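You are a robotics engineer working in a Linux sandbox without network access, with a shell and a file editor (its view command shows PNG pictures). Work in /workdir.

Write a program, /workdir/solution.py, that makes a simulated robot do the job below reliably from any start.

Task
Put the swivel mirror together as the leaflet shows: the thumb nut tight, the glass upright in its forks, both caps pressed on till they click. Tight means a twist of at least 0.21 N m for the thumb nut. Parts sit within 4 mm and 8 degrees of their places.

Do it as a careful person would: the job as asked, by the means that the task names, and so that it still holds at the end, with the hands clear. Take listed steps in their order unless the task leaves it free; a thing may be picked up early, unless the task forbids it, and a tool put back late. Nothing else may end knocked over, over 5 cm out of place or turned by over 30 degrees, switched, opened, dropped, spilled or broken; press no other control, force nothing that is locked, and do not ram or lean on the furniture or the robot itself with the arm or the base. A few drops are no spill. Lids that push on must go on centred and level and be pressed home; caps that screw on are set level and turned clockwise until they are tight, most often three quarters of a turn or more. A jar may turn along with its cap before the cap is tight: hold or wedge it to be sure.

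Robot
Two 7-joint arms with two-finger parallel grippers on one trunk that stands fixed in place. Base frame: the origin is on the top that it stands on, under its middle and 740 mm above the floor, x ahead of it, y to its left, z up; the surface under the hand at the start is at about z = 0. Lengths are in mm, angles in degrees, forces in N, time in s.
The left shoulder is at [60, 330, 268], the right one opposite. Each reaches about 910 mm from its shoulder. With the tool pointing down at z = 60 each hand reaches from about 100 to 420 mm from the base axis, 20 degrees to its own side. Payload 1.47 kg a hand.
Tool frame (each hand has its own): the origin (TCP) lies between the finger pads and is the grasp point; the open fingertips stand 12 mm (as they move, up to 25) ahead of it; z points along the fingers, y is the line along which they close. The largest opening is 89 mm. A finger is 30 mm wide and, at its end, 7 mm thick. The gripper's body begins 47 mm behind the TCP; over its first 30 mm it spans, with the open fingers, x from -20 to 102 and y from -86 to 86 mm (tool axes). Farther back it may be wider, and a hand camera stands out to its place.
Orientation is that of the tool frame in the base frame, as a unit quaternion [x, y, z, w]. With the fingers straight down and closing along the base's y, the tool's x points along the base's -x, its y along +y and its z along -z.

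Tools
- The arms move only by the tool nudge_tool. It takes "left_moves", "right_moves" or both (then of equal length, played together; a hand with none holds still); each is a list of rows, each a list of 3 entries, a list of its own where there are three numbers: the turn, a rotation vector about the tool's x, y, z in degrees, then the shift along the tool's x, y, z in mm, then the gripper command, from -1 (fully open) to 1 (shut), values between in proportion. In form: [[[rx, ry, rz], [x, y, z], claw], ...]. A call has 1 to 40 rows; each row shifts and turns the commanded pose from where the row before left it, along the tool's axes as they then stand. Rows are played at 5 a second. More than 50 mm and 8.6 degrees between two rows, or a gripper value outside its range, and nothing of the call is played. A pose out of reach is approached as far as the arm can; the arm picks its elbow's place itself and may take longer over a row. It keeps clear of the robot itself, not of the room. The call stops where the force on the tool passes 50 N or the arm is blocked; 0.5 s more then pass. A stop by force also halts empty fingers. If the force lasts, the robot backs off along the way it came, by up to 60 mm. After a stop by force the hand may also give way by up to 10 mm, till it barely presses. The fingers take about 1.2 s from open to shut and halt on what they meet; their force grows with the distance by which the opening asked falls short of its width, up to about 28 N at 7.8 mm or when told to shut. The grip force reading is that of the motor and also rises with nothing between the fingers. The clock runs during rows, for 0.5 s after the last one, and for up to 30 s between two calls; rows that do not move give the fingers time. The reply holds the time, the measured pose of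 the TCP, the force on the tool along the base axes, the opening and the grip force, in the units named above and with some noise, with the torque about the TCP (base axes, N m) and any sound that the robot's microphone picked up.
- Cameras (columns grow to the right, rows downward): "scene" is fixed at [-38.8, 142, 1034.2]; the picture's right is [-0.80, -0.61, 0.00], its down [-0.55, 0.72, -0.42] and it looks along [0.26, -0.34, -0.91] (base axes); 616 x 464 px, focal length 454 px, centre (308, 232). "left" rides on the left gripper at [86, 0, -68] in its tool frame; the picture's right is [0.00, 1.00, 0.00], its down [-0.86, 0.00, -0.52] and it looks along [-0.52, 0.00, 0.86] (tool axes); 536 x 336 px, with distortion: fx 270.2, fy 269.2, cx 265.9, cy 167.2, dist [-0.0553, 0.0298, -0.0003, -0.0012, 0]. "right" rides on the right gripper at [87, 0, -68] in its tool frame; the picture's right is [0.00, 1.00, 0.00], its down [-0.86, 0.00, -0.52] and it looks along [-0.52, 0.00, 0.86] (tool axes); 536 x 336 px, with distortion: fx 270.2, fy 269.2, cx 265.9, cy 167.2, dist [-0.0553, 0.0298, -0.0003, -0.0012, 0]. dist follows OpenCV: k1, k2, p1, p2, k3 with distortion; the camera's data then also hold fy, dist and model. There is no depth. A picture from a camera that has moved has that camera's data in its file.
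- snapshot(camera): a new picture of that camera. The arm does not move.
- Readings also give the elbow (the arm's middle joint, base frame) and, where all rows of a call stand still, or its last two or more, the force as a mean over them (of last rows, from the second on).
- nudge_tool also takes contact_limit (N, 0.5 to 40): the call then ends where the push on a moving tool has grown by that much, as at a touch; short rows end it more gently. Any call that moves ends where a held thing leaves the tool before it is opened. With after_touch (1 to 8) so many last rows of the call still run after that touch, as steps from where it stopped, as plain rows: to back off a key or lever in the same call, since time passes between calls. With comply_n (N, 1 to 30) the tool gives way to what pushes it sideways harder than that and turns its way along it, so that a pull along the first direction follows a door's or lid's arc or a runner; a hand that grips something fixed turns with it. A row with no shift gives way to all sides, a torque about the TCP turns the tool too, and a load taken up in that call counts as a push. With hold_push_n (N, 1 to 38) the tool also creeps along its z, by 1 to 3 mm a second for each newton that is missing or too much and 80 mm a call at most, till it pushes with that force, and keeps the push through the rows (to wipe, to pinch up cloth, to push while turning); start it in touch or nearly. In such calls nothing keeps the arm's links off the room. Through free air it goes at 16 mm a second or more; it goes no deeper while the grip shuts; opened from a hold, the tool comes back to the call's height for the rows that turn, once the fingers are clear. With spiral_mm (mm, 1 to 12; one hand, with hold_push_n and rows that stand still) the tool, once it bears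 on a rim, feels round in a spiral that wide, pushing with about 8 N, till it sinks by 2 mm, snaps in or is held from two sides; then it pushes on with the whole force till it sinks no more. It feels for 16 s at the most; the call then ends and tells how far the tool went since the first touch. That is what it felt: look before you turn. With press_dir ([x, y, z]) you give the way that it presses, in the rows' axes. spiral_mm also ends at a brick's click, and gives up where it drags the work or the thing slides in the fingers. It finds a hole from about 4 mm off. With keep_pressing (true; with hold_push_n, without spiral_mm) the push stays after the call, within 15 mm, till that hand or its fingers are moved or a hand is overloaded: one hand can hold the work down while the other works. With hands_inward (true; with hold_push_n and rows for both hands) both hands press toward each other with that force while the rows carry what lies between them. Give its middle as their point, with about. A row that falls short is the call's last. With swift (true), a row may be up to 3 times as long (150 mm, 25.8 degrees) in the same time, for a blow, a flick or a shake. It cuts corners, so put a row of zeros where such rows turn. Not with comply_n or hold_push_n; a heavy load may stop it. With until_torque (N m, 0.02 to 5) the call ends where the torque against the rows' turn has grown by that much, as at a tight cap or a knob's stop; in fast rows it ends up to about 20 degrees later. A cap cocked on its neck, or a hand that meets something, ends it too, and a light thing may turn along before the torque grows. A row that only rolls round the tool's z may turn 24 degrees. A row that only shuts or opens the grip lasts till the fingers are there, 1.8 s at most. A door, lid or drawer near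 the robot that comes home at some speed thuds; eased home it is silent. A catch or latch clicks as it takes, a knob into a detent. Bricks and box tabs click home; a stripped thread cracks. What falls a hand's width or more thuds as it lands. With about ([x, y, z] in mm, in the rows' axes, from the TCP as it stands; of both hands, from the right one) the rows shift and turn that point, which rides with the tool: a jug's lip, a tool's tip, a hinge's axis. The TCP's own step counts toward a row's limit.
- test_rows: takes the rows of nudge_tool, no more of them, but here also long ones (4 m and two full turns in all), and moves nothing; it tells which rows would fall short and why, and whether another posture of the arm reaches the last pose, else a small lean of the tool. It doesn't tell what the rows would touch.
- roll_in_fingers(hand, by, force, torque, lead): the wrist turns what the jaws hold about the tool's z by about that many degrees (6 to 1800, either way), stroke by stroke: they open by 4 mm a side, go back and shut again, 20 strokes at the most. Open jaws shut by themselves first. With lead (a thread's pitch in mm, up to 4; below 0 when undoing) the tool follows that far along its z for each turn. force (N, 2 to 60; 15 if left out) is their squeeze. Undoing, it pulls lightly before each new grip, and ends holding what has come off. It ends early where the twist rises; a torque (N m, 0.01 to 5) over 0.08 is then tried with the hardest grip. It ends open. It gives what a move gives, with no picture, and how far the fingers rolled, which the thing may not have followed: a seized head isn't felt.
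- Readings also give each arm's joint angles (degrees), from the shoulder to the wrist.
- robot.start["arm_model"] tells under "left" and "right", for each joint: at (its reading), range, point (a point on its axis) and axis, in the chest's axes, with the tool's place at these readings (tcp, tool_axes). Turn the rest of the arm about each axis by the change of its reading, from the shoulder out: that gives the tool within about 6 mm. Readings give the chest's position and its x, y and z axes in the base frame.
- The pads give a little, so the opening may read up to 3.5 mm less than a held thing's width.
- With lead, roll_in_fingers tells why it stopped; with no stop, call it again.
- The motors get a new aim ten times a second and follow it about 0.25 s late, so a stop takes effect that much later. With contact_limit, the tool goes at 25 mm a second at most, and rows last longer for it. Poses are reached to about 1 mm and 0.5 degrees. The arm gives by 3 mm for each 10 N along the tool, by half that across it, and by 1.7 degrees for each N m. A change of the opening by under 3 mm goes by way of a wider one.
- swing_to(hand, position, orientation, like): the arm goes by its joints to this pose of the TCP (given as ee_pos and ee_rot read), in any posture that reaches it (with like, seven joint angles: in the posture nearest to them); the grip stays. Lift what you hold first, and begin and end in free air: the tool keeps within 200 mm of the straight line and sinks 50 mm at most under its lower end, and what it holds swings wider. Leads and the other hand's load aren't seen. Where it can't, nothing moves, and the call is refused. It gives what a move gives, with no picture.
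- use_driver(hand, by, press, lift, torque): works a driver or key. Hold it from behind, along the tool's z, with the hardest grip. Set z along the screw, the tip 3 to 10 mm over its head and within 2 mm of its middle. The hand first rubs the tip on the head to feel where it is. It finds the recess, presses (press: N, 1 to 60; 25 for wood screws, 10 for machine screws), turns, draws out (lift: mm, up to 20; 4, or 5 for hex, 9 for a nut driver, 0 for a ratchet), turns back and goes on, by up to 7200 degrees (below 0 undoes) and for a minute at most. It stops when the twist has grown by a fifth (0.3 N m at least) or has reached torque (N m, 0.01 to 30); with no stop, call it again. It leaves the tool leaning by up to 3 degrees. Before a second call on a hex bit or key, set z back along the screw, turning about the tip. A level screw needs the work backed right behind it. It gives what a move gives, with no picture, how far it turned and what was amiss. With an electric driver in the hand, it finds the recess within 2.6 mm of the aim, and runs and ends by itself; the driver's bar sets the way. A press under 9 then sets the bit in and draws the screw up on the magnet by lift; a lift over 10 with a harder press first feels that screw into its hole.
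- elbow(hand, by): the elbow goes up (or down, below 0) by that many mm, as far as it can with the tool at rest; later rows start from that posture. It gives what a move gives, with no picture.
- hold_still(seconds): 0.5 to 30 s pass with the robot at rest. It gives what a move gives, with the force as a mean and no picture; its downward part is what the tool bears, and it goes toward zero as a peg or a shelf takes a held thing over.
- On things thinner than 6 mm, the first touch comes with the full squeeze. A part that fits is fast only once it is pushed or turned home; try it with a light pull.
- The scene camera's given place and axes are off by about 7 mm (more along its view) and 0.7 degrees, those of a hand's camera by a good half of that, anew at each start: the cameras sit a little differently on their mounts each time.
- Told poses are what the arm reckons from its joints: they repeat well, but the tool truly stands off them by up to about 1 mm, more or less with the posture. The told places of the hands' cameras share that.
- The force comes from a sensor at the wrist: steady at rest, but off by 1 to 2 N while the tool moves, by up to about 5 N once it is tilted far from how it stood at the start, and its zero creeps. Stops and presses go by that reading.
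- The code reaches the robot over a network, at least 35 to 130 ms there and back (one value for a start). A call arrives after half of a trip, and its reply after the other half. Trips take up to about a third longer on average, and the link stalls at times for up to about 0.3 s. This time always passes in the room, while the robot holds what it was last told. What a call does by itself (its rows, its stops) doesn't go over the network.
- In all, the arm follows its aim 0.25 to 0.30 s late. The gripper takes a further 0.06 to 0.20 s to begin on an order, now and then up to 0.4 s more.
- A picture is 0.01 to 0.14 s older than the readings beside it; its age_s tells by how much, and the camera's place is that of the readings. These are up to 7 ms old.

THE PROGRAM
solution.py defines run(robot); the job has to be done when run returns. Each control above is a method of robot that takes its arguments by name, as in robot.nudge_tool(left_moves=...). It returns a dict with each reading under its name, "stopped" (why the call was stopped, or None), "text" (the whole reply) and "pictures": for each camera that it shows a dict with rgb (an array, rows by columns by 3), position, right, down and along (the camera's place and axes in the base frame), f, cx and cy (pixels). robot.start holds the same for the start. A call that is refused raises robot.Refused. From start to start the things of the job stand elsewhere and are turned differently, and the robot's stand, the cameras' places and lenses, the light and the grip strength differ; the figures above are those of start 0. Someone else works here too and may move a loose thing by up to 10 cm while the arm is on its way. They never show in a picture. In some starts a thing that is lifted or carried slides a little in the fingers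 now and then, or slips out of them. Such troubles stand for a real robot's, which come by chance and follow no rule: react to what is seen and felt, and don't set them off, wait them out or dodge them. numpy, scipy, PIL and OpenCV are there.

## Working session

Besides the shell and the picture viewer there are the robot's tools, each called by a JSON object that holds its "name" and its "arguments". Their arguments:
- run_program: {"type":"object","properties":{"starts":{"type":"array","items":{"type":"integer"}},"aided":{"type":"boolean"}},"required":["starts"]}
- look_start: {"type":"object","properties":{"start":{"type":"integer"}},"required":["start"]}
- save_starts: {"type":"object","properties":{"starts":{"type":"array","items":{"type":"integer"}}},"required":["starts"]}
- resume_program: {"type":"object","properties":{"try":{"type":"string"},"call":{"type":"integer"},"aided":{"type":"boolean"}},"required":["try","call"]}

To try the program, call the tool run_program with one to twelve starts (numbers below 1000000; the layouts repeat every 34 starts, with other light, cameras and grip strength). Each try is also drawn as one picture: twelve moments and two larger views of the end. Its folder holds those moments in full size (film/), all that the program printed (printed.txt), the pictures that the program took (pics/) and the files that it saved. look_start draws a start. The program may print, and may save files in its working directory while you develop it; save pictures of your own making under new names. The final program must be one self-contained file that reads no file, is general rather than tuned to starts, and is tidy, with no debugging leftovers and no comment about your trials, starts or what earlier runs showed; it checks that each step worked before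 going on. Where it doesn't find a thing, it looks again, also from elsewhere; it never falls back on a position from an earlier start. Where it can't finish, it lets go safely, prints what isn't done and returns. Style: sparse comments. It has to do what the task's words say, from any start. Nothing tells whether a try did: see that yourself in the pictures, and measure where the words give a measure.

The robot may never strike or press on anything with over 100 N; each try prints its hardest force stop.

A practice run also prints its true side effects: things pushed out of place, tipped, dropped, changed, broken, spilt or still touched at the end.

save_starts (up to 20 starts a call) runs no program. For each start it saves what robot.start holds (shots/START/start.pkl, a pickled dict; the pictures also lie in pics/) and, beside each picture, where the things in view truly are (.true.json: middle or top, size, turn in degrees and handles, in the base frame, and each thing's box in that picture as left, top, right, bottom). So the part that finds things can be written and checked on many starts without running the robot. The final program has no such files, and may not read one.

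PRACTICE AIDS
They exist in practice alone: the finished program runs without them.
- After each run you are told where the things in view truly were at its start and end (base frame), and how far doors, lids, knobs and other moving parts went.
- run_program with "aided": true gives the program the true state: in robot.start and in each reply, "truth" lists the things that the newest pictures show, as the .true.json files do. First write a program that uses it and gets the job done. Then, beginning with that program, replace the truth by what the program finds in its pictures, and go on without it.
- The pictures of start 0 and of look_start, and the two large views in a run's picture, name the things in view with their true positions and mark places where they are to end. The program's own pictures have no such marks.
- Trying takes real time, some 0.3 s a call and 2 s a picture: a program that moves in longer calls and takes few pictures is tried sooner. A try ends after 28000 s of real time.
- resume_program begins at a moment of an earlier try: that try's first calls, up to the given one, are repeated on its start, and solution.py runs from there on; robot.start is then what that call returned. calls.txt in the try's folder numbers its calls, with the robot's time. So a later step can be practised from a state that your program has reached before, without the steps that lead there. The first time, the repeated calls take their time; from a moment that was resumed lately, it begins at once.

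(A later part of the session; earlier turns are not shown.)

```bash
cd /workdir && wc -l src/*.py && cat src/a_geom.py src/b_arm.py
```

```text
  140 src/a_geom.py
  113 src/b_arm.py
  227 src/c_move.py
   96 src/d_parts.py
  183 src/e_view.py
  166 src/f_table.py
   90 src/g_plan.py
 1015 total
"""Assembles the swivel mirror: dish, sleeve, cross bar, thumb nut, posts, glass, caps."""
import math
from dataclasses import dataclass
from functools import cached_property
from itertools import product

import cv2
import numpy as np
from scipy.spatial.transform import Rotation

HANDS = ("left", "right")
X, Y, Z = np.eye(3)


class Trouble(Exception):
    """A step did not work; it may be tried again."""


class Slipped(Trouble):
    """The part is no longer between the fingers."""


# ---------------------------------------------------------------- geometry

def norm(v):
    return np.linalg.norm(v, axis=-1)


def unit(v):
    return v / np.maximum(norm(v), 1e-9)[..., None]


def turn(vector):
    return Rotation.from_rotvec(vector, degrees=True).as_matrix()


def turn_of(matrix):
    return Rotation.from_matrix(matrix).as_rotvec(degrees=True)


def frame(place=(0, 0, 0), axes=np.eye(3)):
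    pose = np.eye(4)
    pose[:3, :3], pose[:3, 3] = axes, place
    return pose


def spin(vector):
    return frame(axes=turn(vector))


def inv(pose):
    return np.linalg.inv(pose)


def carry(pose, points):
    return np.asarray(points, float) @ pose[:3, :3].T + pose[:3, 3]


def raised(pose, by):
    return frame(Z * by) @ pose


def heading(v):
    return math.degrees(math.atan2(v[1], v[0]))


def lean(v):
    """Angle between a unit vector and the vertical."""
    return math.degrees(math.acos(np.clip(v[2], -1, 1)))


def wrap(angle, period=360.0):
    return (angle + period / 2) % period - period / 2


@dataclass(eq=False)
class Solid:
    """A box, or a body of revolution about its own z."""
    pose: np.ndarray
    half: tuple
    is_round: bool
    corners: np.ndarray

    def at(self, pose):
        return Solid(pose @ self.pose, self.half, self.is_round, carry(pose, self.corners))

    def distance(self, points):
        p = np.abs((points - self.pose[:3, 3]) @ self.pose[:3, :3])
        if self.is_round:
            gaps = [np.hypot(p[..., 0], p[..., 1]) - self.half[0], p[..., 2] - self.half[2]]
        else:
            gaps = [p[..., i] - self.half[i] for i in range(3)]
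        return np.sqrt(sum(np.maximum(g, 0) ** 2 for g in gaps)) + np.minimum(np.maximum.reduce(gaps), 0)

    def hides(self, points, eye):
        """Which of the lines from the points to the eye pass through it."""
        start = (points - self.pose[:3, 3]) @ self.pose[:3, :3]
        way = (eye - points) @ self.pose[:3, :3] + 1e-9
        half = np.array(self.half) - 0.2
        middle, span = -start / way, half / np.abs(way)
        if self.is_round:
            square = (way[:, :2] ** 2).sum(1, keepdims=True)
            middle[:, :2] = -(start * way)[:, :2].sum(1, keepdims=True) / square
            inside = half[0] ** 2 - ((start + middle * way)[:, :2] ** 2).sum(1, keepdims=True)
            span[:, :2] = np.sqrt(np.maximum(inside, 0) / square)
        return np.maximum((middle - span).max(1), 0) < np.minimum((middle + span).min(1), 1)


def box(length, width, z0, z1, x=0.0, y=0.0):
    middle, half = (x, y, (z0 + z1) / 2), (length / 2, width / 2, (z1 - z0) / 2)
    return Solid(frame(middle), half, False, middle + np.array(list(product((-1, 1), repeat=3))) * half)


def lathe(*profile):
    """A convex body of revolution from (radius, height) pairs."""
    radii, heights = np.array(profile, float).T
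    angles = np.linspace(0, 2 * math.pi, 48, endpoint=False)
    corners = np.vstack([np.c_[r * np.cos(angles), r * np.sin(angles), np.full(48, z)] for r, z in profile])
    return Solid(frame(Z * (heights.min() + heights.max()) / 2), (radii.max(), radii.max(), np.ptp(heights) / 2),
                 True, corners)


def drum(radius, z0, z1, x=0.0, y=0.0):
    return lathe((radius, z0), (radius, z1)).at(frame((x, y, 0)))


def clearance(centres, radii, solids):
    """Least gap between the balls (..., n, 3) and the solids."""
    gap = np.full(centres.shape[:-2], 999.0)
    for solid in solids:
        gap = np.minimum(gap, (solid.distance(centres) - radii).min(-1))
    return gap


def ball_gap(centres, radii, others, other_radii):
    square = ((centres ** 2).sum(-1)[..., :, None] + (others ** 2).sum(-1)[..., None, :]
              - 2 * centres @ np.swapaxes(others, -1, -2))
    return (np.sqrt(np.maximum(square, 0)) - radii[:, None] - other_radii).min((-1, -2))


# ---------------------------------------------------------------- the robot's shape

FULL_OPENING = 89.0
MAST = [drum(48, 0, 100), box(170, 54, 85, 118, x=-28),
        drum(22, 0, 900).at(frame((-8, 0, 110), turn(Y * -14)))]


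def tip_reach(opening):
    """How far the fingertips stand ahead of the TCP."""
    return float(np.interp(opening, (0, 20, 44, 66, 89), (23.6, 24.0, 22.5, 18.5, 11.0)))


def hand_balls(opening):
    """The gripper with its camera as balls (x, y, z, radius) in the tool frame."""
    tip, pad = tip_reach(opening), opening / 2
    balls = []
    for side in (-1, 1):
        for x in (-11.5, 0, 11.5):
            balls += [(x, side * (pad + 3.5), tip - back, 3.8) for back in (3.3, 12, 22)]
        for x in (-8, 8):
            balls += [(x, side * (pad + 8), tip - back, 8) for back in (24, 38, 52)]
        balls += [(0, side * (pad + 24), tip - 68, 20), (0, side * (pad / 2 + 38), -75, 24),
                  (0, side * 15, -68, 21), (0, side * 22, -108, 37)]
    balls += [(0, 0, -145, 44), (94, 0, -80, 23), (72, 0, -106, 9), (55, 0, -120, 9), (-48, 0, -103, 30)]
    return np.array(balls, float)


class Chain:
    """Kinematics of one arm; postures are in degrees and come in batches."""

    def __init__(self, model, chest):
        self.zero = np.array(model["at"], float)
        self.low, self.high = np.array(model["range"], float).T
        self.points = carry(chest, model["point"])
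        self.axes = unit(np.array(model["axis"], float) @ chest[:3, :3].T)
        axes = Rotation.from_matrix(np.array(model["tool_axes"], float).T).as_matrix()
        self.tool = chest @ frame(model["tcp"], axes)
        self.shoulder = self.points[0]
        self.sense = np.sign(self.axes[0, 2])
        self.cross = np.cross(np.eye(3), self.axes[:, None, :])

    def forward(self, postures):
        angles = np.radians(np.atleast_2d(postures) - self.zero)
        sin, cos = np.sin(angles)[..., None, None], np.cos(angles)[..., None, None]
        steps = np.eye(3) + sin * self.cross + (1 - cos) * (self.cross @ self.cross)
        rot, shift = np.tile(np.eye(3), (len(angles), 1, 1)), np.zeros((len(angles), 3))
        points, axes = [], []
        for i in range(7):
            points.append(rot @ self.points[i] + shift)
            axes.append(rot @ self.axes[i])
            rot = rot @ steps[:, i]
            shift = points[-1] - rot @ self.points[i]
        tools = np.tile(np.eye(4), (len(angles), 1, 1))
        tools[:, :3, :3], tools[:, :3, 3] = rot, shift
        return tools @ self.tool, np.stack(points, 1), np.stack(axes, 1)

    def solve(self, goals, seeds, rounds=25, margin=3.0):
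        """Postures near the seeds that reach the goals, and which of them do."""
        q = np.array(np.atleast_2d(seeds), float)
        goals = np.broadcast_to(goals, (len(q), 4, 4))
        todo = np.arange(len(q))
        for _ in range(rounds):
            tools, points, axes = self.forward(q[todo])
            twist = Rotation.from_matrix(goals[todo, :3, :3] @ tools[:, :3, :3].transpose(0, 2, 1)).as_rotvec()
            error = np.hstack([(goals[todo, :3, 3] - tools[:, :3, 3]) / 300, twist])
            jac = np.concatenate([np.cross(axes, tools[:, None, :3, 3] - points) / 300, axes], 2)
            short = norm(error) > 4e-4
            todo, jac, error = todo[short], jac[short], error[short]
            if not len(todo):
                break
            damping = (1e-5 + 0.03 * norm(error) ** 2)[:, None, None] * np.eye(6)
            step = np.degrees(jac @ np.linalg.solve(jac.transpose(0, 2, 1) @ jac + damping, error[..., None]))[..., 0]
            q[todo] += step * np.minimum(1, 35 / np.abs(step).max(1, keepdims=True))
            q[:, :6] = np.clip(q[:, :6], self.low[:6] + margin, self.high[:6] - margin)
        q[:, 6] = wrap(q[:, 6])
        reached = (q[:, 6] > self.low[6] + margin) & (q[:, 6] < self.high[6] - margin)
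        reached[todo] = False
        return q, reached

    def elbow_up(self, goals):
        """Seed postures with the arm in the upright plane through the wrist."""
        way = goals[:, :3, 3] - 247 * goals[:, :3, 2] - self.shoulder
        bend = np.clip(np.hypot(way[:, 0], way[:, 1]) / 700, 0.3, 1)
        q = np.zeros((len(goals), 7))
        q[:, 0] = self.sense * np.degrees(np.arctan2(way[:, 1], way[:, 0]))
        q[:, 1], q[:, 3] = 130 * bend - 75, 215 - 150 * bend
        q[:, 5] = 180 - q[:, 1] - q[:, 3]
        tools, _, axes = self.forward(q)
        have, want = tools[:, :3, 1], goals[:, :3, 1]
        q[:, 6] = np.degrees(np.arctan2((np.cross(have, want) * axes[:, 6]).sum(1), (have * want).sum(1)))
        return q

    def link_balls(self, postures):
        """Tool poses, and the arm's links as balls from the shoulder out."""
        tools, p, a = self.forward(postures)
        a = self.sense * a
        shoulder, elbow, wrist, flange = p[:, 1], p[:, 3], p[:, 4], p[:, 6]
        upper, fore, ahead = unit(p[:, 2] - shoulder), a[:, 4], tools[:, :3, 2]
        balls = [(shoulder, 56), (shoulder + 72 * a[:, 1], 52),
                 (shoulder + 72 * a[:, 1] + 60 * upper, 48), (shoulder + 55 * a[:, 1] + 115 * upper, 50),
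                 (shoulder + 125 * upper, 52), (shoulder + 190 * upper, 50), (shoulder + 245 * upper, 50),
                 (elbow, 56), (elbow - 55 * a[:, 3], 50), (wrist - 300 * fore - 50 * a[:, 3], 50),
                 (wrist - 255 * fore, 50), (wrist - 200 * fore, 46), (wrist - 145 * fore, 46),
                 (wrist - 90 * fore + 35 * a[:, 5], 42), (wrist - 10 * fore + 50 * a[:, 5], 42),
                 (wrist, 50), (flange - 105 * ahead, 50), (flange - 50 * ahead, 44)]
        return tools, np.stack([b[0] for b in balls], 1), np.array([b[1] for b in balls], float)

    def column(self):
        x, y, z = self.shoulder
        return [drum(64, 0, 12, x, y), drum(48, 0, z, x, y), drum(60, z - 50, z + 56, x, y),
                box(50, 50, 15, 60, x - 65, y)]
```

```bash
cd /workdir && cat src/c_move.py src/d_parts.py
```

```text
# ---------------------------------------------------------------- moving

def aim(yaw, tilt=0.0):
    """Tool axes with the camera on the side of yaw and the fingers tipped that way by tilt."""
    return turn(Z * yaw) @ turn(Y * -tilt) @ np.diag([1.0, -1.0, -1.0])


class Arm:
    def __init__(self, rig, name):
        start = rig.robot.start
        self.rig, self.name = rig, name
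        self.chain = Chain(start["arm_model"][name], frame(start["chest position"], np.array(start["chest axes"]).T))
        self.claw = -1.0
        self.load = None
        self.load_pose = None
        self.aimed = self.pose

    def read(self, what):
        return np.array(self.rig.state[f"{self.name}_{what}"], float)

    @property
    def pose(self):
        return frame(self.read("ee_pos"), Rotation.from_quat(self.read("ee_rot")).as_matrix())

    @property
    def posture(self):
        return self.read("joint angles")

    @property
    def opening(self):
        return float(self.read("opening"))

    @property
    def other(self):
        return next(arm for arm in self.rig.arms if arm is not self)

    def tool_balls(self, opening=None, part=None, part_pose=None):
        if opening is None:
            opening, part, part_pose = self.opening, self.load, self.load_pose
        balls = hand_balls(opening)
        if part is None:
            return balls
        held = part.kind.balls
        return np.vstack([balls, np.c_[carry(part_pose, held[:, :3]), held[:, 3]]])

    def balls(self, postures, tool_balls):
        tools, centres, radii = self.chain.link_balls(postures)
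        ends = tool_balls[:, :3] @ tools[:, :3, :3].transpose(0, 2, 1) + tools[:, None, :3, 3]
        return np.concatenate([centres, ends], 1), np.r_[radii, tool_balls[:, 3]]

    def room(self, postures, tool_balls, solids, mind_other=False):
        """Least gap to the table, the solids and the robot itself, for each posture."""
        centres, radii = self.balls(postures, tool_balls)
        gaps = [(centres[..., 2] - radii).min(1) * 4 + 4,
                clearance(centres[:, 5:], radii[5:], solids),
                clearance(centres[:, 5:], radii[5:], MAST + self.other.chain.column()) - 6,
                clearance(centres[:, 9:], radii[9:], self.chain.column()) - 6,
                ball_gap(centres[:, 12:], radii[12:], centres[:, :6], radii[:6])]
        if mind_other:
            others, other_radii = self.other.balls(self.other.posture, self.other.tool_balls())
            gaps.append(ball_gap(centres, radii, others[:, 1:], other_radii[1:]) - 12)
        return np.minimum.reduce(gaps)

    def strain(self, postures):
        """A cost for postures near a limit, stretched or with the elbow swung out."""
        spare = np.minimum(postures - self.chain.low, self.chain.high - postures)
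        return ((np.maximum(0, 1 - spare / [25, 20, 20, 10, 20, 20, 30]) ** 2).sum(1) * 4
                + np.maximum(0, 1 - (postures[:, 3] - 23) / 35) ** 2 * 6
                + (np.abs(postures[:, 2]) + np.abs(postures[:, 4])) / 150 + np.abs(postures[:, 6]) / 600)

    def rate(self, goals, lift, tool_balls, solids):
        """For each goal: the cost of working at it and up to lift above it, and the posture up there."""
        goals = np.array(goals)
        costs, tops = np.full(len(goals), np.inf), np.zeros((len(goals), 7))
        ends = tool_balls[:, :3] @ goals[:, :3, :3].transpose(0, 2, 1) + goals[:, None, :3, 3]
        open_goals = ((clearance(ends, tool_balls[:, 3], solids + MAST) > 1)
                      & (norm(goals[:, :3, 3] - 247 * goals[:, :3, 2] - self.chain.shoulder) < 730))
        for swivel in (0, 40, -40, 85, -85):
            which = np.flatnonzero(open_goals & (costs > 3))
            if not len(which):
                break
            q = self.chain.elbow_up(goals[which]) + swivel * np.array([-0.8, 0, 1, 0, 0, 0, 0])
            cost = np.zeros(len(which))
            for height in np.linspace(0, lift, 3):
                new, reached = self.chain.solve(raised(goals[which], height), q)
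                reached &= (np.abs(new - q).max(1) < 50) | (height == 0)
                which, q, cost = which[reached], new[reached], cost[reached]
                if not len(which):
                    break
                gap = self.room(q, tool_balls, solids)
                cost = np.maximum(cost, np.where(gap > 1, self.strain(q) + 30 / np.clip(gap, 1, 30), np.inf))
            else:
                better = cost < costs[which]
                costs[which[better]], tops[which[better]] = cost[better], q[better]
        return costs, tops

    def play(self, rows, **options):
        moves = [[[float(a) for a in spin_by], [float(a) for a in shift], self.claw] for spin_by, shift in rows]
        reply = self.rig.call("nudge_tool", **{f"{self.name}_moves": moves}, **options)
        for spin_by, shift in rows:
            self.aimed = self.aimed @ frame(shift, turn(spin_by))
        if reply["stopped"] or "hold_push_n" in options or "comply_n" in options:
            self.aimed = self.pose
        return reply

    def line(self, goal, step=25.0, **options):
        """Moves the tool straight to the goal, step mm to a row."""
        if norm(self.aimed[:3, 3] - self.pose[:3, 3]) > 3:
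            self.aimed = self.pose
        pose = self.aimed
        twist, way = turn_of(pose[:3, :3].T @ goal[:3, :3]), goal[:3, 3] - pose[:3, 3]
        count = int(np.clip(math.ceil(max(norm(way) / step, norm(twist) / 7)), 1, 40))
        rows = [(twist / count, way / count @ pose[:3, :3] @ turn(twist * i / count)) for i in range(count)]
        return self.play(rows, **options)

    def rise(self, by, step=25.0, **options):
        return self.line(raised(self.pose, by), step, **options)

    def stay(self, rows=1, **options):
        return self.play([(np.zeros(3), np.zeros(3))] * rows, **options)

    def open_to(self, opening):
        self.claw = float(np.clip(1 - 2 * opening / FULL_OPENING, -1, 1))
        return self.stay()

    def route(self, goal, solids):
        """Postures that lead clear of everything from here to the goal posture."""
        ends, tool_balls = np.array([self.posture, goal]), self.tool_balls()
        tools = self.chain.forward(ends)[0]
        end_room = self.room(ends, tool_balls, solids, True)
        if end_room[1] < 0:
            return None

        def clear(stops):
            path = np.vstack([np.linspace(a, b, int(np.abs(b - a).max() / 1.5) + 2) for a, b in zip(stops, stops[1:])])
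            away = norm(self.chain.forward(path)[0][:, None, :3, 3] - tools[:, :3, 3])
            wanted = np.minimum(18, (np.minimum(end_room - 1, end_room * 0.7) + away * 0.1).min(1))
            return (self.room(path, tool_balls, solids, True) > wanted).all()

        if clear(ends):
            return [goal]
        lifts = []
        for level in sorted({*tools[:, 2, 3], *(z for z in (150, 200, 260, 330, 420) if z > tools[:, 2, 3].min())}):
            highs, reached = self.chain.solve(np.array([raised(t, max(0, level - t[2, 3])) for t in tools]), ends)
            highs = [high if ok and clear([end, high]) else end for high, ok, end in zip(highs, reached, ends)]
            if clear(highs):
                return [*highs, goal]
            lifts.append(highs)
        random = np.random.default_rng(0)
        for attempt in range(250):
            first, last = lifts[random.integers(len(lifts))][0], lifts[random.integers(len(lifts))][1]
            via = first + (last - first) * random.uniform(0, 1, 7)
            via += random.normal(0, 8 + attempt / 8, 7) * (1, 1, 0.5, 1, 0.5, 1, 1)
            via = np.clip(via, self.chain.low + 6, self.chain.high - 6)
            if clear([first, via]) and clear([via, last]):
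                return [first, via, last, goal]
        return None

    def swing(self, goal):
        """Goes straight in the joints, in pieces that bulge little from a straight line."""
        start = self.posture
        if np.abs(goal - start).max() < 0.3:
            return
        first, middle, last = self.chain.forward(np.linspace(start, goal, 3))[0]
        bulge = middle[:3, 3] - (first[:3, 3] + last[:3, 3]) / 2
        if norm(bulge) > 90 or bulge[2] < -25:
            self.swing((start + goal) / 2)
            self.swing(goal)
            return
        reply = self.rig.call("swing_to", hand=self.name, position=last[:3, 3].tolist(), like=goal.tolist(),
                              orientation=Rotation.from_matrix(last[:3, :3]).as_quat().tolist())
        self.aimed = last
        if reply["stopped"] or norm(self.pose[:3, 3] - last[:3, 3]) > 12:
            raise Trouble(f"the {self.name} arm was held up on its way: {reply['stopped']}")

    def make_way(self, postures, solids):
        """Moves aside if the other arm needs the room to pass through these postures."""
        stops = [self.other.posture, *postures]
        path = np.vstack([np.linspace(a, b, 6) for a, b in zip(stops, stops[1:])])
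        centres, radii = self.other.balls(path, self.other.tool_balls())
        weight = np.tile([0, 70, 70, 70, 70, 0], len(postures))
        goals = np.array([frame(self.chain.shoulder * (1, 1, 0) + turn(Z * way) @ (out, 0, height), aim(way))
                          for way in range(-135, 136, 15) for out, height in ((300, 330), (420, 330), (260, 450))])
        rests, reached = self.chain.solve(goals, self.chain.elbow_up(goals))
        rests = np.vstack([self.posture, rests[reached & (self.room(rests, self.tool_balls(), solids) > 25)]])
        own = self.balls(rests, self.tool_balls())
        gap = np.min([ball_gap(*own, c, radii) + w for c, w in zip(centres, weight)], 0)
        if gap[0] > 80:
            return
        merit = np.minimum(gap, 130) - np.abs(rests - self.posture)[:, :4].max(1) / 5 - np.abs(rests[:, 0]) / 5
        for index in np.argsort(-merit)[:6]:
            if index == 0 or self.follow_route(rests[index], solids):
                return

    def follow_route(self, goal, solids):
        route = self.route(goal, solids)
        for posture in route or ():
            self.swing(posture)
        return route is not None

    def travel(self, goal, solids, then=()):
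        self.other.make_way([goal, *then], solids)
        if not self.follow_route(goal, solids):
            raise Trouble(f"the {self.name} arm has no clear way")


class Rig:
    """The robot's controls, with the newest readings."""

    def __init__(self, robot):
        self.robot, self.state = robot, robot.start
        self.arms = [Arm(self, name) for name in HANDS]

    def call(self, control, **arguments):
        try:
            self.state = getattr(self.robot, control)(**arguments)
        except self.robot.Refused as refusal:
            raise Trouble(f"{control} was refused: {refusal}") from None
        for arm in self.arms:
            if arm.load is not None and arm.opening < 2:
                raise Slipped(f"the {arm.load.name} slipped out of the {arm.name} hand")
        return self.state

    def settle(self, seconds=0.5):
        return self.call("hold_still", seconds=seconds)


# ---------------------------------------------------------------- the things on the table

TABLE, PALE, PINK, WOOD, GOLD, DARK = range(6)
ROD_TOP, POST_SPAN, POST_LENGTH, THREAD_PITCH = 124.0, 74.0, 115.0, 1.25


@dataclass(eq=False)
class Kind:
    """Shapes are given standing upright on z = 0, long side along x."""
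    name: str
    colour: int
    solids: list
    marks: tuple = ()           # holes and flat faces whose outlines show
    is_round: bool = True
    width: float = 0.0          # between the fingers
    low: float = 0.0            # height of the fingertips on it
    yaws: tuple = tuple(range(0, 360, 15))
    tilts: tuple = (0, 15, 30, 42, 55, -15, -32)
    balls: tuple = ()           # its bulk when carried
    lying: np.ndarray = None    # its pose after falling over

    @property
    def bounds(self):
        corners = np.vstack([solid.corners for solid in self.solids])
        return corners.min(0), corners.max(0)


def hoop(radius, count):
    return [(radius * math.cos(a), radius * math.sin(a)) for a in np.arange(count) * 2 * math.pi / count]


def prong(side, z0, z1):
    arc = [(8 * math.sin(a), side * 8 * math.cos(a), z) for a in np.linspace(-1.12, 1.12, 13) for z in (z0, z1)]
    return Solid(frame((0, side * 5.5, (z0 + z1) / 2)), (5.5, 2, (z1 - z0) / 2), False, np.array(arc))


def on_side(radius, length):
    return frame((-length / 2, 0, radius), turn(Y * 90))


FOOT = Kind("foot", PALE, [lathe((61.3, 7.6), (12, 18)), drum(4, 18, ROD_TOP)])
DISH = Kind("dish", PINK, [lathe((49.8, 0), (54.1, 15))], (lathe((4.3, 18)),), width=24, low=6.5, tilts=(42, 55),
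            balls=[(x, y, 12, 11) for x, y in [(0, 0), *hoop(22, 6), *hoop(44, 16)]])
SLEEVE = Kind("sleeve", PALE, [drum(11, 0, 60)], (lathe((4.3, 60)),), width=22, low=30,
              balls=[(0, 0, z, 12) for z in (12, 30, 50)], lying=on_side(11, 60))
BAR = Kind("cross bar", PINK, [box(175.6, 22, 0, 16)],
           (lathe((4.4, 16)), *(box(6.5, 12.5, 16, 16, x) for x in (-POST_SPAN, POST_SPAN))),
           is_round=False, width=22, low=3, yaws=(0, 180), balls=[(x, 0, 11, 11) for x in range(-80, 81, 16)])
NUT = Kind("thumb nut", GOLD, [drum(14.7, 4, 15)], (lathe((4.1, 15)), lathe((14.7, 15))), width=28.5, low=5,
           balls=[(0, 0, 15, 15)], lying=on_side(14, 19))
POST = Kind("post", PALE, [drum(8, 15, 94), box(6, 12, 0, 15), *(prong(s, 94, POST_LENGTH) for s in (-1, 1))],
            tuple(prong(s, POST_LENGTH, POST_LENGTH) for s in (-1, 1)), is_round=False, width=16, low=66,
            balls=[(0, 0, z, 9) for z in range(9, 110, 11)], lying=on_side(8, POST_LENGTH))
GLASS = Kind("glass", PINK,
             [lathe((57.4, -7), (60, -4.2), (60, 4.2), (57.4, 7)).at(frame(Z * 60, turn(X * 90))),
              *(drum(3, 65, 83).at(frame(Z * 60, turn(Y * side))) for side in (-90, 90))],
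             is_round=False, width=14, low=92, yaws=(0, 180),
             balls=[(x, 0, 60 + z, 9) for x, z in hoop(52, 24) + hoop(26, 8)]
             + [(x, 0, 60, 5) for x in (-79, -68, 68, 79)])
CAP = Kind("cap", GOLD, [lathe((11, 0), (11, 14), (10.3, 16.7), (8.4, 19.2), (5.5, 20.9), (1.9, 21.9))],
           width=23, low=3, balls=[(0, 0, 12, 12)], lying=on_side(11.5, 22))
POST_HOLDER = Kind("post holder", WOOD, [box(120, 50, 0, 18)], is_round=False)
GLASS_HOLDER = Kind("glass holder", WOOD, [box(108, 44, 0, 30)], is_round=False)
LEAFLET = Kind("leaflet", PALE, [box(420, 6, 0, 325).at(frame((0, -94, 0), turn(X * -35.5)))], is_round=False)


class Thing:
    """Its pose is None while unknown; it goes along with the thing that it is on."""

    def __init__(self, kind, on=None, local=None):
        self.kind, self.name, self.on, self.local = kind, kind.name, on, local

    @property
    def pose(self):
        if self.on is None or self.local is None:
            return self.local
        return None if self.on.pose is None else self.on.pose @ self.local

    @pose.setter
    def pose(self, pose):
        self.local = pose if self.on is None else inv(self.on.pose) @ pose

    @property
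    def root(self):
        return self if self.on is None else self.on.root

    @property
    def solids(self):
        pose = self.pose
        return [] if pose is None else [solid.at(pose) for solid in self.kind.solids]

    @property
    def shapes(self):
        return self.solids + [mark.at(self.pose) for mark in self.kind.marks]
```

```bash
cd /workdir && cat src/e_view.py
```

```text
# ---------------------------------------------------------------- pictures

def log_colour(rgb):
    red, green, blue = np.log(cv2.GaussianBlur(rgb.astype(np.float32), (0, 0), 0.6) + 12).transpose(2, 0, 1)
    return np.dstack([red - green, blue - green, green])


def told_pose(picture):
    axes = np.array([picture[key] for key in ("right", "down", "along")], float).T
    return frame(picture["position"], Rotation.from_matrix(axes).as_matrix())


def finger_solids(opening):
    tip, pad = tip_reach(opening), opening / 2
    return [solid for side in (-1, 1) for solid in (box(33, 12, tip - 40, tip + 2, y=side * (pad + 4.3)),
                                                    box(33, 20, tip - 60, tip - 20, y=side * (pad + 9)),
                                                    box(33, 50, -90, tip - 42, y=side * (pad + 24)))]


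class Camera:
    def __init__(self, picture, tool):
        self.focal = np.array([picture["f"], picture.get("fy", picture["f"])], float)
        self.centre = np.array([picture["cx"], picture["cy"]], float)
        self.dist = np.array(picture.get("dist", np.zeros(5)), float)
        self.size = np.array(picture["rgb"].shape[1::-1])
        self.told = self.mount = inv(tool) @ told_pose(picture)
        self.table = None

    def learn_table(self, pictures):
        """The table top is the bluest large surface; colours are judged against it."""
        colours = np.vstack([log_colour(rgb)[::4, ::4].reshape(-1, 3) for rgb in pictures])
        colours = colours[colours[:, 2] > np.median(colours[:, 2]) - 0.35]
        blueness = colours[:, 1] - colours[:, 0]
        self.table = np.median(colours[blueness > np.percentile(blueness, 60)], 0)


class View:
    """What a hand's camera shows, or would show, from one pose of the tool."""

    def __init__(self, camera, tool, opening, rgb=None, load=()):
        self.camera, self.tool, self.opening, self.rgb = camera, tool, opening, rgb
        self.in_hand = [solid.at(tool) for solid in (*finger_solids(opening), *load)]

    @property
    def pose(self):
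        return self.tool @ self.camera.mount

    @cached_property
    def classes(self):
        red, blue, light = (log_colour(self.rgb) - self.camera.table).transpose(2, 0, 1)
        depth, hue = np.hypot(red, blue), np.degrees(np.arctan2(-blue, red))
        return np.select([(depth > 0.22) & (np.abs(hue) < 28), (depth > 0.27) & (hue > 57) & (hue < 100),
                          (depth > 0.3) & (hue > 28) & (hue < 100), (light < -0.6) & (depth > 0.06), depth < 0.085],
                         [PINK, GOLD, WOOD, DARK, TABLE], PALE).astype(np.uint8)

    @cached_property
    def tones(self):
        mix = np.array([[0.2, 0.3, 0.1], [1, -1, 0], [0, -1, 1]], np.float32)
        return cv2.GaussianBlur(self.rgb.astype(np.float32), (0, 0), 0.6) @ mix.T

    def local(self, points):
        pose = self.pose
        return (points - pose[:3, 3]) @ pose[:3, :3]

    def project(self, points):
        local = self.local(points)
        x, y = np.moveaxis(local[..., :2] / np.maximum(local[..., 2:], 5), -1, 0)
        k1, k2, p1, p2, k3 = self.camera.dist
        r = np.minimum(x * x + y * y, 2.0)
        scale = 1 + r * (k1 + r * (k2 + r * k3)) + 2 * (p1 * y + p2 * x)
        return np.stack([x * scale + p2 * r, y * scale + p1 * r], -1) * self.camera.focal + self.camera.centre

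    def at_height(self, pixels, height):
        flat = (np.array(pixels, float).reshape(-1, 1, 2) - self.camera.centre) / self.camera.focal
        flat = cv2.undistortPoints(flat, np.eye(3), self.camera.dist)[:, 0]
        rays, eye = np.c_[flat, np.ones(len(flat))] @ self.pose[:3, :3].T, self.pose[:3, 3]
        return eye + rays * ((height - eye[2]) / np.minimum(rays[:, 2:], -0.05))

    def sees(self, points, solids=()):
        """Which points are in the picture and not behind the fingers or the solids."""
        pixels = self.project(points)
        seen = (pixels > 3).all(1) & (pixels < self.camera.size - 4).all(1) & (self.local(points)[:, 2] > 20)
        for solid in (*self.in_hand, *solids):
            if seen.any():
                seen[seen] = ~solid.hides(points[seen], self.pose[:3, 3])
        return seen

    def classes_at(self, points):
        seen, found = self.sees(points), np.full(len(points), -1)
        columns, rows = np.rint(self.project(points[seen])).astype(int).T
        found[seen] = self.classes[rows, columns]
        return found

    def blobs(self, colour):
        mask = cv2.morphologyEx((self.classes == colour).astype(np.uint8), cv2.MORPH_OPEN, np.ones((3, 3)))
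        count, labels, stats, _ = cv2.connectedComponentsWithStats(mask)
        for label, (left, top, width, height, _) in enumerate(stats[1:], 1):
            yield np.argwhere(labels[top:top + height, left:left + width] == label)[:, ::-1] + (left, top)

    def overlap(self, solid, colour):
        """How well the colour fills the solid's outline, how much table is round it, and the weight of this."""
        hull = cv2.convexHull(self.project(solid.corners).astype(np.float32))[:, 0]
        area = cv2.contourArea(hull)
        rim = int(np.clip(math.sqrt(area) * 0.35, 4, 25))
        (left, top), (right, bottom) = np.clip([hull.min(0) - rim, hull.max(0) + rim + 2], 0, self.camera.size).astype(int)
        if area < 4 or right <= left or bottom <= top:
            return 0.0, 0.0, 0.0
        classes = self.classes[top:bottom, left:right]
        fine = np.zeros((3 * (bottom - top), 3 * (right - left)), np.uint8)
        cv2.fillConvexPoly(fine, np.rint((hull - (left, top)) * 3 + 1).astype(np.int32), 1)
        inside = np.ascontiguousarray(fine[1::3, 1::3])
        within = np.bincount(classes[inside > 0], minlength=6)
        around = np.bincount(classes[cv2.dilate(inside, np.ones((2 * rim + 1,) * 2, np.uint8)) > inside], minlength=6)
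        known = 0.7 * (within[colour] + within[TABLE]) + 0.3 * (within.sum() - within[DARK])
        return (within[colour] / max(known + around[colour], 1), around[TABLE] / max(around.sum() - around[DARK], 1),
                known / math.sqrt(area))

    def outline(self, shape, solids):
        """Visible points on the shape's outline, with their outward directions in the picture."""
        local = self.local(shape.corners)
        if local[:, 2].min() < 5:
            return np.zeros((0, 3)), np.zeros((0, 2))
        flat = local[:, :2] / local[:, 2:] * self.camera.focal
        order = cv2.convexHull(flat.astype(np.float32), returnPoints=False)[:, 0]
        order = np.r_[order, order[0]]
        run = np.r_[0, np.cumsum(norm(np.diff(flat[order], axis=0)))]
        stops = np.arange(1, run[-1] - 0.1, 3.0)
        points, nexts = (np.stack([np.interp(at, run, axis) for axis in shape.corners[order].T], 1)
                         for at in (stops, stops + 0.1))
        seen = self.sees(points, [solid for solid in solids if not np.allclose(solid.pose, shape.pose)])
        along = unit(self.project(nexts[seen]) - self.project(points[seen]))
        return points[seen], along[:, ::-1] * (1, -1)

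    def finger_outline(self):
        """The same for the wide open fingers."""
        tip, pad = 10.8, 44.45
        lines = [((15, pad + 2.5, tip), (15, pad + 5.5, tip), Z),
                 ((10, pad - 0.55, tip - 1), (-10, pad - 0.55, tip - 1), -Y),
                 ((-15, pad + 0.2, tip - 6), (-15, pad + 0.2, tip - 30), -Y),
                 ((15, pad + 7.6, tip - 2), (15, pad + 7.6, tip - 14), Y)]
        points, normals = [], []
        for (first, last, out), side in product(lines, ((1, 1, 1), (1, -1, 1))):
            line = np.linspace(first, last, 8)
            pixels, beside = (self.project(carry(self.tool, p * side)) for p in (line, line + out))
            normal = unit(pixels[-1] - pixels[0])[::-1] * (1, -1)
            points.append(carry(self.tool, line * side))
            normals += [normal * np.sign(normal @ (beside[0] - pixels[0]))] * 8
        return np.vstack(points), np.array(normals)

    def edges(self, points, normals, reach):
        """How far along its normal the best edge near each point lies, and whether there is one."""
        steps = np.arange(-reach - 1, reach + 1.01, 0.5)
        samples = (self.project(points)[:, None] + steps[:, None] * normals[:, None]).astype(np.float32)
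        profile = cv2.remap(self.tones, samples[..., 0], samples[..., 1], cv2.INTER_CUBIC,
                            borderMode=cv2.BORDER_REPLICATE)
        slope = norm(profile[:, 2:] - profile[:, :-2])
        before, here, after = slope[:, :-2], slope[:, 1:-1], slope[:, 2:]
        merit = np.where((here >= before) & (here > after), here / (1 + (steps[2:-2] / reach) ** 2), 0)
        best = np.arange(len(points)), merit.argmax(1)
        between = (after[best] - before[best]) / np.maximum(2 * here[best] - before[best] - after[best], 1e-6) / 4
        return steps[2:-2][best[1]] + np.clip(between, -0.25, 0.25), merit[best] > 2.5

    def leverage(self, points, normals, pivot):
        """Pixels that the points move along their normals for each mm and degree about the pivot."""
        pixels = self.project(points)
        shifts = np.stack([((self.project(points + 0.1 * axis) - pixels) * normals).sum(1) * 10
                           for axis in pivot[:3, :3].T], 1)
        return np.hstack([shifts, np.radians(np.cross(carry(inv(pivot), points), shifts))])


def twist(values):
    return frame(values[:3], turn(values[3:]))


def robust_step(rows, offsets, weights, values, spreads, scale):
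    """Least squares step that discounts outliers and keeps the values within about their spreads."""
    step = np.zeros(len(values))
    for _ in range(6):
        weighted = rows.T * weights / (1 + ((offsets - rows @ step) / scale) ** 2)
        step = np.linalg.solve(weighted @ rows + np.diag(spreads ** -2), weighted @ offsets - values / spreads ** 2)
    return step
```

```bash
cd /workdir && cat src/f_table.py src/g_plan.py
```

```text
# ---------------------------------------------------------------- finding and measuring

def score(kind, pose, views):
    """How well the pictures agree that such a thing stands there on the bare table, 0 to 1."""
    body = kind.solids[0].at(pose)
    fill, bare, weight = np.array([view.overlap(body, kind.colour) for view in views]).T
    total = weight.sum() + 2
    return fill @ weight / total * min(1.0, bare @ weight / total / 0.35)


def rim_share(pose, views):
    """How much of the upper rim of a glass at that pose looks pink."""
    rim = carry(pose, [(x, 0, 60 + z) for x, z in hoop(58, 48) if z > 0])
    classes = np.concatenate([view.classes_at(rim) for view in views])
    return (classes == PINK).sum() / ((classes >= 0).sum() + 1)


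def climb(kind, pose, views):
    """The best scoring pose nearby."""
    best, size = score(kind, pose, views), max(kind.solids[0].half)
    moves = [(X, 0), (-X, 0), (Y, 0), (-Y, 0)]
    if not kind.is_round or lean(pose[:3, 2]) > 45:
        moves += [(0 * X, 80 / size), (0 * X, -80 / size)]
    step = size / 4
    while step > 0.6 + size / 120:
        middle = frame(kind.solids[0].at(pose).pose[:3, 3])
        trials = [middle @ frame(way * step, turn(Z * yaw * step)) @ inv(middle) @ pose for way, yaw in moves]
        scores = [score(kind, trial, views) for trial in trials]
        if max(scores) > best:
            best, pose = max(scores), trials[np.argmax(scores)]
        else:
            step /= 2
    return best, pose


def guesses(kind, rest, views):
    """Poses that would explain patches of the kind's colour."""
    body = kind.solids[0].at(rest)
    for view in views:
        for blob in view.blobs(kind.colour):
            spots = view.at_height(blob[::len(blob) // 300 + 1], body.pose[2, 3])
            along = np.linalg.eigh(np.cov(spots[:, :2].T))[1][:, 1]
            pose = frame(spots.mean(0), turn(Z * heading(along))) @ frame(-body.pose[:3, 3]) @ rest
            pixels = view.project(kind.solids[0].at(pose).corners).astype(np.float32)
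            if 0.2 * len(blob) < cv2.contourArea(cv2.convexHull(pixels)) * 0.4 < 1.8 * len(blob):
                yield pose


def leaflet_guesses(views):
    """The leaflet is where there are small pink patches on paper."""
    spots = []
    for view in views:
        paper = cv2.blur((view.classes == PALE).astype(np.float32), (41, 41))
        middles = [blob.mean(0).astype(int) for blob in view.blobs(PINK)]
        spots += [view.at_height(at, 130)[0] for at in middles if paper[at[1], at[0]] > 0.7]
    for (x, y), yaw in product([(0, 0), *hoop(70, 4)] if spots else [], range(0, 360, 30)):
        yield frame(np.median(spots, 0) + (x, y, -130), turn(Z * yaw))


def matches(kind, poses, views, count=3):
    """The best few distinct places among the guessed poses, as (score, pose)."""
    chosen = []
    for first, pose in sorted(((score(kind, pose, views), pose) for pose in poses), key=lambda m: -m[0]):
        if first > 0.2 and len(chosen) < count and all(norm(pose[:3, 3] - p[:3, 3]) > 20 for _, p in chosen):
            chosen.append(climb(kind, pose, views))
    return chosen


FLAT = (5, 5, 0.7, 0, 0, 5)


def align(groups, views, solids, spread=FLAT, pivot=None, reach=6.0, calibrate=False):
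    """Moves the first thing of each group till the group's outlines lie on the pictures' edges.

    The spread tells how far it may be off, in mm and degrees about the pivot.
    Returns the share of the outlines that then has an edge.
    """
    cameras = list(dict.fromkeys(view.camera for view in views)) if calibrate else []
    poses, mounts = [group[0].pose for group in groups], [camera.mount for camera in cameras]
    pivots = [frame(pose[:3, 3]) if pivot is None else pivot for pose in poses]
    spreads = np.r_[[*spread] * len(groups) + [4, 4, 4, 0.6, 0.6, 0.6] * len(cameras), 0.3] + 1e-4
    for index, (group, pose) in enumerate(zip(groups, poses)):
        if all(thing.kind.is_round for thing in group) and lean(pose[:3, 2]) < 45:
            spreads[6 * index + 5] = 1e-4
    values = np.zeros(len(spreads))
    for span in (reach, reach * 0.7, max(reach * 0.4, 2), 1.5, 1.5):
        rows, offsets, weights = [], [], []
        for view in views:
            outlines = [(index, view.outline(shape, solids + [s for thing in group for s in thing.solids]))
                        for index, group in enumerate(groups) for member in group for shape in member.shapes]
            for index, (points, normals) in outlines + [(None, view.finger_outline()) for _ in cameras[:1]]:
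                if not len(points):
                    continue
                block = np.zeros((len(points), len(groups) + len(cameras), 6))
                if index is not None:
                    block[:, index] = view.leverage(points, normals, pivots[index] @ frame(values[6 * index:][:3]))
                if calibrate:
                    block[:, len(groups) + cameras.index(view.camera)] = -view.leverage(points, normals, view.pose)
                # The last unknown is by how much blur makes outlines look wider.
                rows.append(np.c_[block.reshape(len(points), -1), np.full(len(points), index is not None)])
                offset, found = view.edges(points, normals, span)
                offsets.append(offset)
                weights.append(found)
        if sum(map(len, rows)) < 12:
            return 0.0
        rows, offsets, weights = np.vstack(rows), np.concatenate(offsets), np.concatenate(weights)
        step = robust_step(rows, offsets, weights, values, spreads, span / 3)
        values += step
        changes = [twist(v) for v in values[:-1].reshape(-1, 6)]
        for group, pose, about, change in zip(groups, poses, pivots, changes):
            group[0].pose = about @ change @ inv(about) @ pose
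        for camera, mount, change in zip(cameras, mounts, changes[len(groups):]):
            camera.mount = mount @ change
    return float(np.mean(weights & (np.abs(offsets - rows @ step) < 1)))


class Table:
    """What stands where."""

    def __init__(self):
        self.foot, self.dish, self.sleeve, self.bar, self.nut, self.leaflet = map(
            Thing, (FOOT, DISH, SLEEVE, BAR, NUT, LEAFLET))
        self.holders = [Thing(POST_HOLDER), Thing(GLASS_HOLDER)]
        self.posts = [Thing(POST, self.holders[0], frame((x, 0, 3))) for x in (-32, 32)]
        self.glass = Thing(GLASS, self.holders[1], frame(Z * 4))
        self.caps = [Thing(CAP), Thing(CAP)]
        self.parts = [self.dish, self.sleeve, self.bar, self.nut, *self.posts, self.glass, *self.caps]
        self.things = [self.foot, *self.holders, self.leaflet, *self.parts]
        self.wall = []
        self.spots = np.zeros((0, 3))

    def solids(self, *skipped):
        return self.wall + [solid for thing in self.things if thing not in skipped for solid in thing.solids]

    def find(self, things, views, least=0.45):
        """Gives those of the things a pose that the pictures show."""
        found = []
        for kind in dict.fromkeys(thing.kind for thing in things):
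            for rest in (np.eye(4),):
                poses = leaflet_guesses(views) if kind is LEAFLET else guesses(kind, rest, views)
                for value, pose in matches(kind, poses, views, 4 if kind is CAP else 3):
                    if value > least:
                        bonus = rim_share(raised(pose, 4), views) if kind is GLASS_HOLDER else 0.08 * (kind is NUT)
                        found.append((value + bonus, pose, kind))
        self.found = found
        for value, pose, kind in sorted(found, key=lambda m: -m[0]):
            thing = next((t for t in things if t.kind is kind and t.pose is None), None)
            middle = kind.solids[0].at(pose).pose[None, :3, 3]
            if thing and clearance(middle, 0, self.solids()) > 3:
                thing.pose = pose

    def find_top(self, views):
        """Notes where the table top is bare, and the wall along its edge behind the leaflet."""
        grid = np.stack(np.meshgrid(np.arange(-300, 1000, 10.0), np.arange(-1000, 1000, 10.0), [0.0]), -1)[:, :, 0]
        classes = np.array([view.classes_at(grid.reshape(-1, 3)) for view in views])
        votes, voters = (m.sum(0).reshape(grid.shape[:2]) for m in (classes == TABLE, classes >= 0))
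        self.spots = grid[cv2.erode(np.uint8(votes * 2 > voters), np.ones((15, 15)), borderValue=0) > 0]
        top = grid[cv2.morphologyEx(np.uint8(votes > 0), cv2.MORPH_OPEN, np.ones((9, 9))) > 0]
        if self.leaflet.pose is not None and len(top):
            yaw = heading(self.leaflet.pose[:3, 0])
            axes = turn(Z * (yaw + wrap(cv2.minAreaRect(top[:, :2].astype(np.float32))[2] - yaw, 90)))
            back = (self.leaflet.solids[0].corners @ axes[:, 1]).max()
            edge = np.clip((top @ axes[:, 1]).max(), back, back + 90)
            self.wall = [box(4000, 600, 0, 1500, y=edge + 305).at(frame(axes=axes))]


# ---------------------------------------------------------------- planning

PICK_LIFT, HOVER = 60.0, 30.0
PICK_SPARE, PLACE_SPARE = 20.0, 12.0


@dataclass
class Seat:
    """Where a part belongs on its base, and how far it slides in to get there."""
    base: Thing
    local: np.ndarray
    depth: float

    @property
    def pose(self):
        pose = self.base.pose @ self.local
        return frame(pose[:3, 3], turn(Z * heading(pose[:3, 0])))


@dataclass
class Reach:
    """One way for an arm to hold a part: the tool in the part's frame, and the posture above it."""
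    arm: Arm
    cost: float
    grip: np.ndarray
    posture: np.ndarray


def grip_pose(kind, yaw, tilt):
    axes, slant = aim(yaw, tilt), math.radians(abs(tilt))
    aside = 0 if kind is GLASS else -9 * np.clip(tilt / 30, -1, 1)
    point = Z * (kind.low + 6 * math.cos(slant) + (15 - abs(aside)) * math.sin(slant))
    if kind is GLASS:
        point = Z * 60 - axes[:, 2] * (kind.low - 54)
    return frame(point - axes @ (aside, 0, tip_reach(kind.width) - 6), axes)


def reaches(arm, kind, pose, lift, spare, solids, tilt):
    """The cheapest reach for each way that the part can sit in the hand at this tilt."""
    grips = [grip_pose(kind, yaw, tilt) for yaw in kind.yaws]
    costs, postures = arm.rate(pose @ np.array(grips), lift, hand_balls(kind.width + spare), solids)
    best = {}
    for index in np.argsort(costs)[:np.isfinite(costs).sum()]:
        best.setdefault(0 if kind.is_round else kind.yaws[index] % 180,
                        Reach(arm, costs[index], grips[index], postures[index]))
    return best


class Planner:
    def __init__(self, rig, table):
        self.rig, self.table = rig, table

    def picks(self, arm, part, tilt):
        return reaches(arm, part.kind, part.pose, PICK_LIFT, PICK_SPARE, self.table.solids(part), tilt)

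    def places(self, arm, part, seat, tilt):
        solids = self.table.solids(part, *([seat.base] if part.kind is CAP else []))
        return reaches(arm, part.kind, seat.pose, seat.depth + HOVER, PLACE_SPARE, solids, tilt)

    def direct(self, part, seat):
        """The best (cost, pick, place) with one grip, or None."""
        best = None
        for tilt, arm in product((0,) if part.kind is NUT else part.kind.tilts, self.rig.arms):
            extra = (abs(tilt) - part.kind.tilts[0]) / (12 if tilt > 0 else 7)
            if best and best[0] < extra + 2.5:
                continue
            picks = self.picks(arm, part, tilt)
            places = self.places(arm, part, seat, tilt) if picks else {}
            for key in picks.keys() & places.keys():
                cost = picks[key].cost + places[key].cost + extra
                if best is None or cost < best[0]:
                    best = cost, picks[key], places[key]
        return best

    def seats(self, part):
        table = self.table
        if part.kind is POST:
            seats = [Seat(table.bar, frame((x, 0, 1)), 15) for x in (-POST_SPAN, POST_SPAN)]
        elif part.kind is CAP:
            seats = [Seat(post, frame(Z * (POST_LENGTH - 9)), 9) for post in table.posts]
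        elif part.kind is GLASS:
            seats = [Seat(table.bar, frame(Z * 38), 21)]
        else:
            height = {DISH: 18, SLEEVE: 36, BAR: 96, NUT: 120}[part.kind]
            seats = [Seat(table.foot, frame(Z * height), ROD_TOP - height)]
        return [seat for seat in seats if not any(
            other.kind is part.kind and other.on is seat.base and norm((other.local - seat.local)[:3, 3]) < 20
            for other in table.parts if other is not part)]
```

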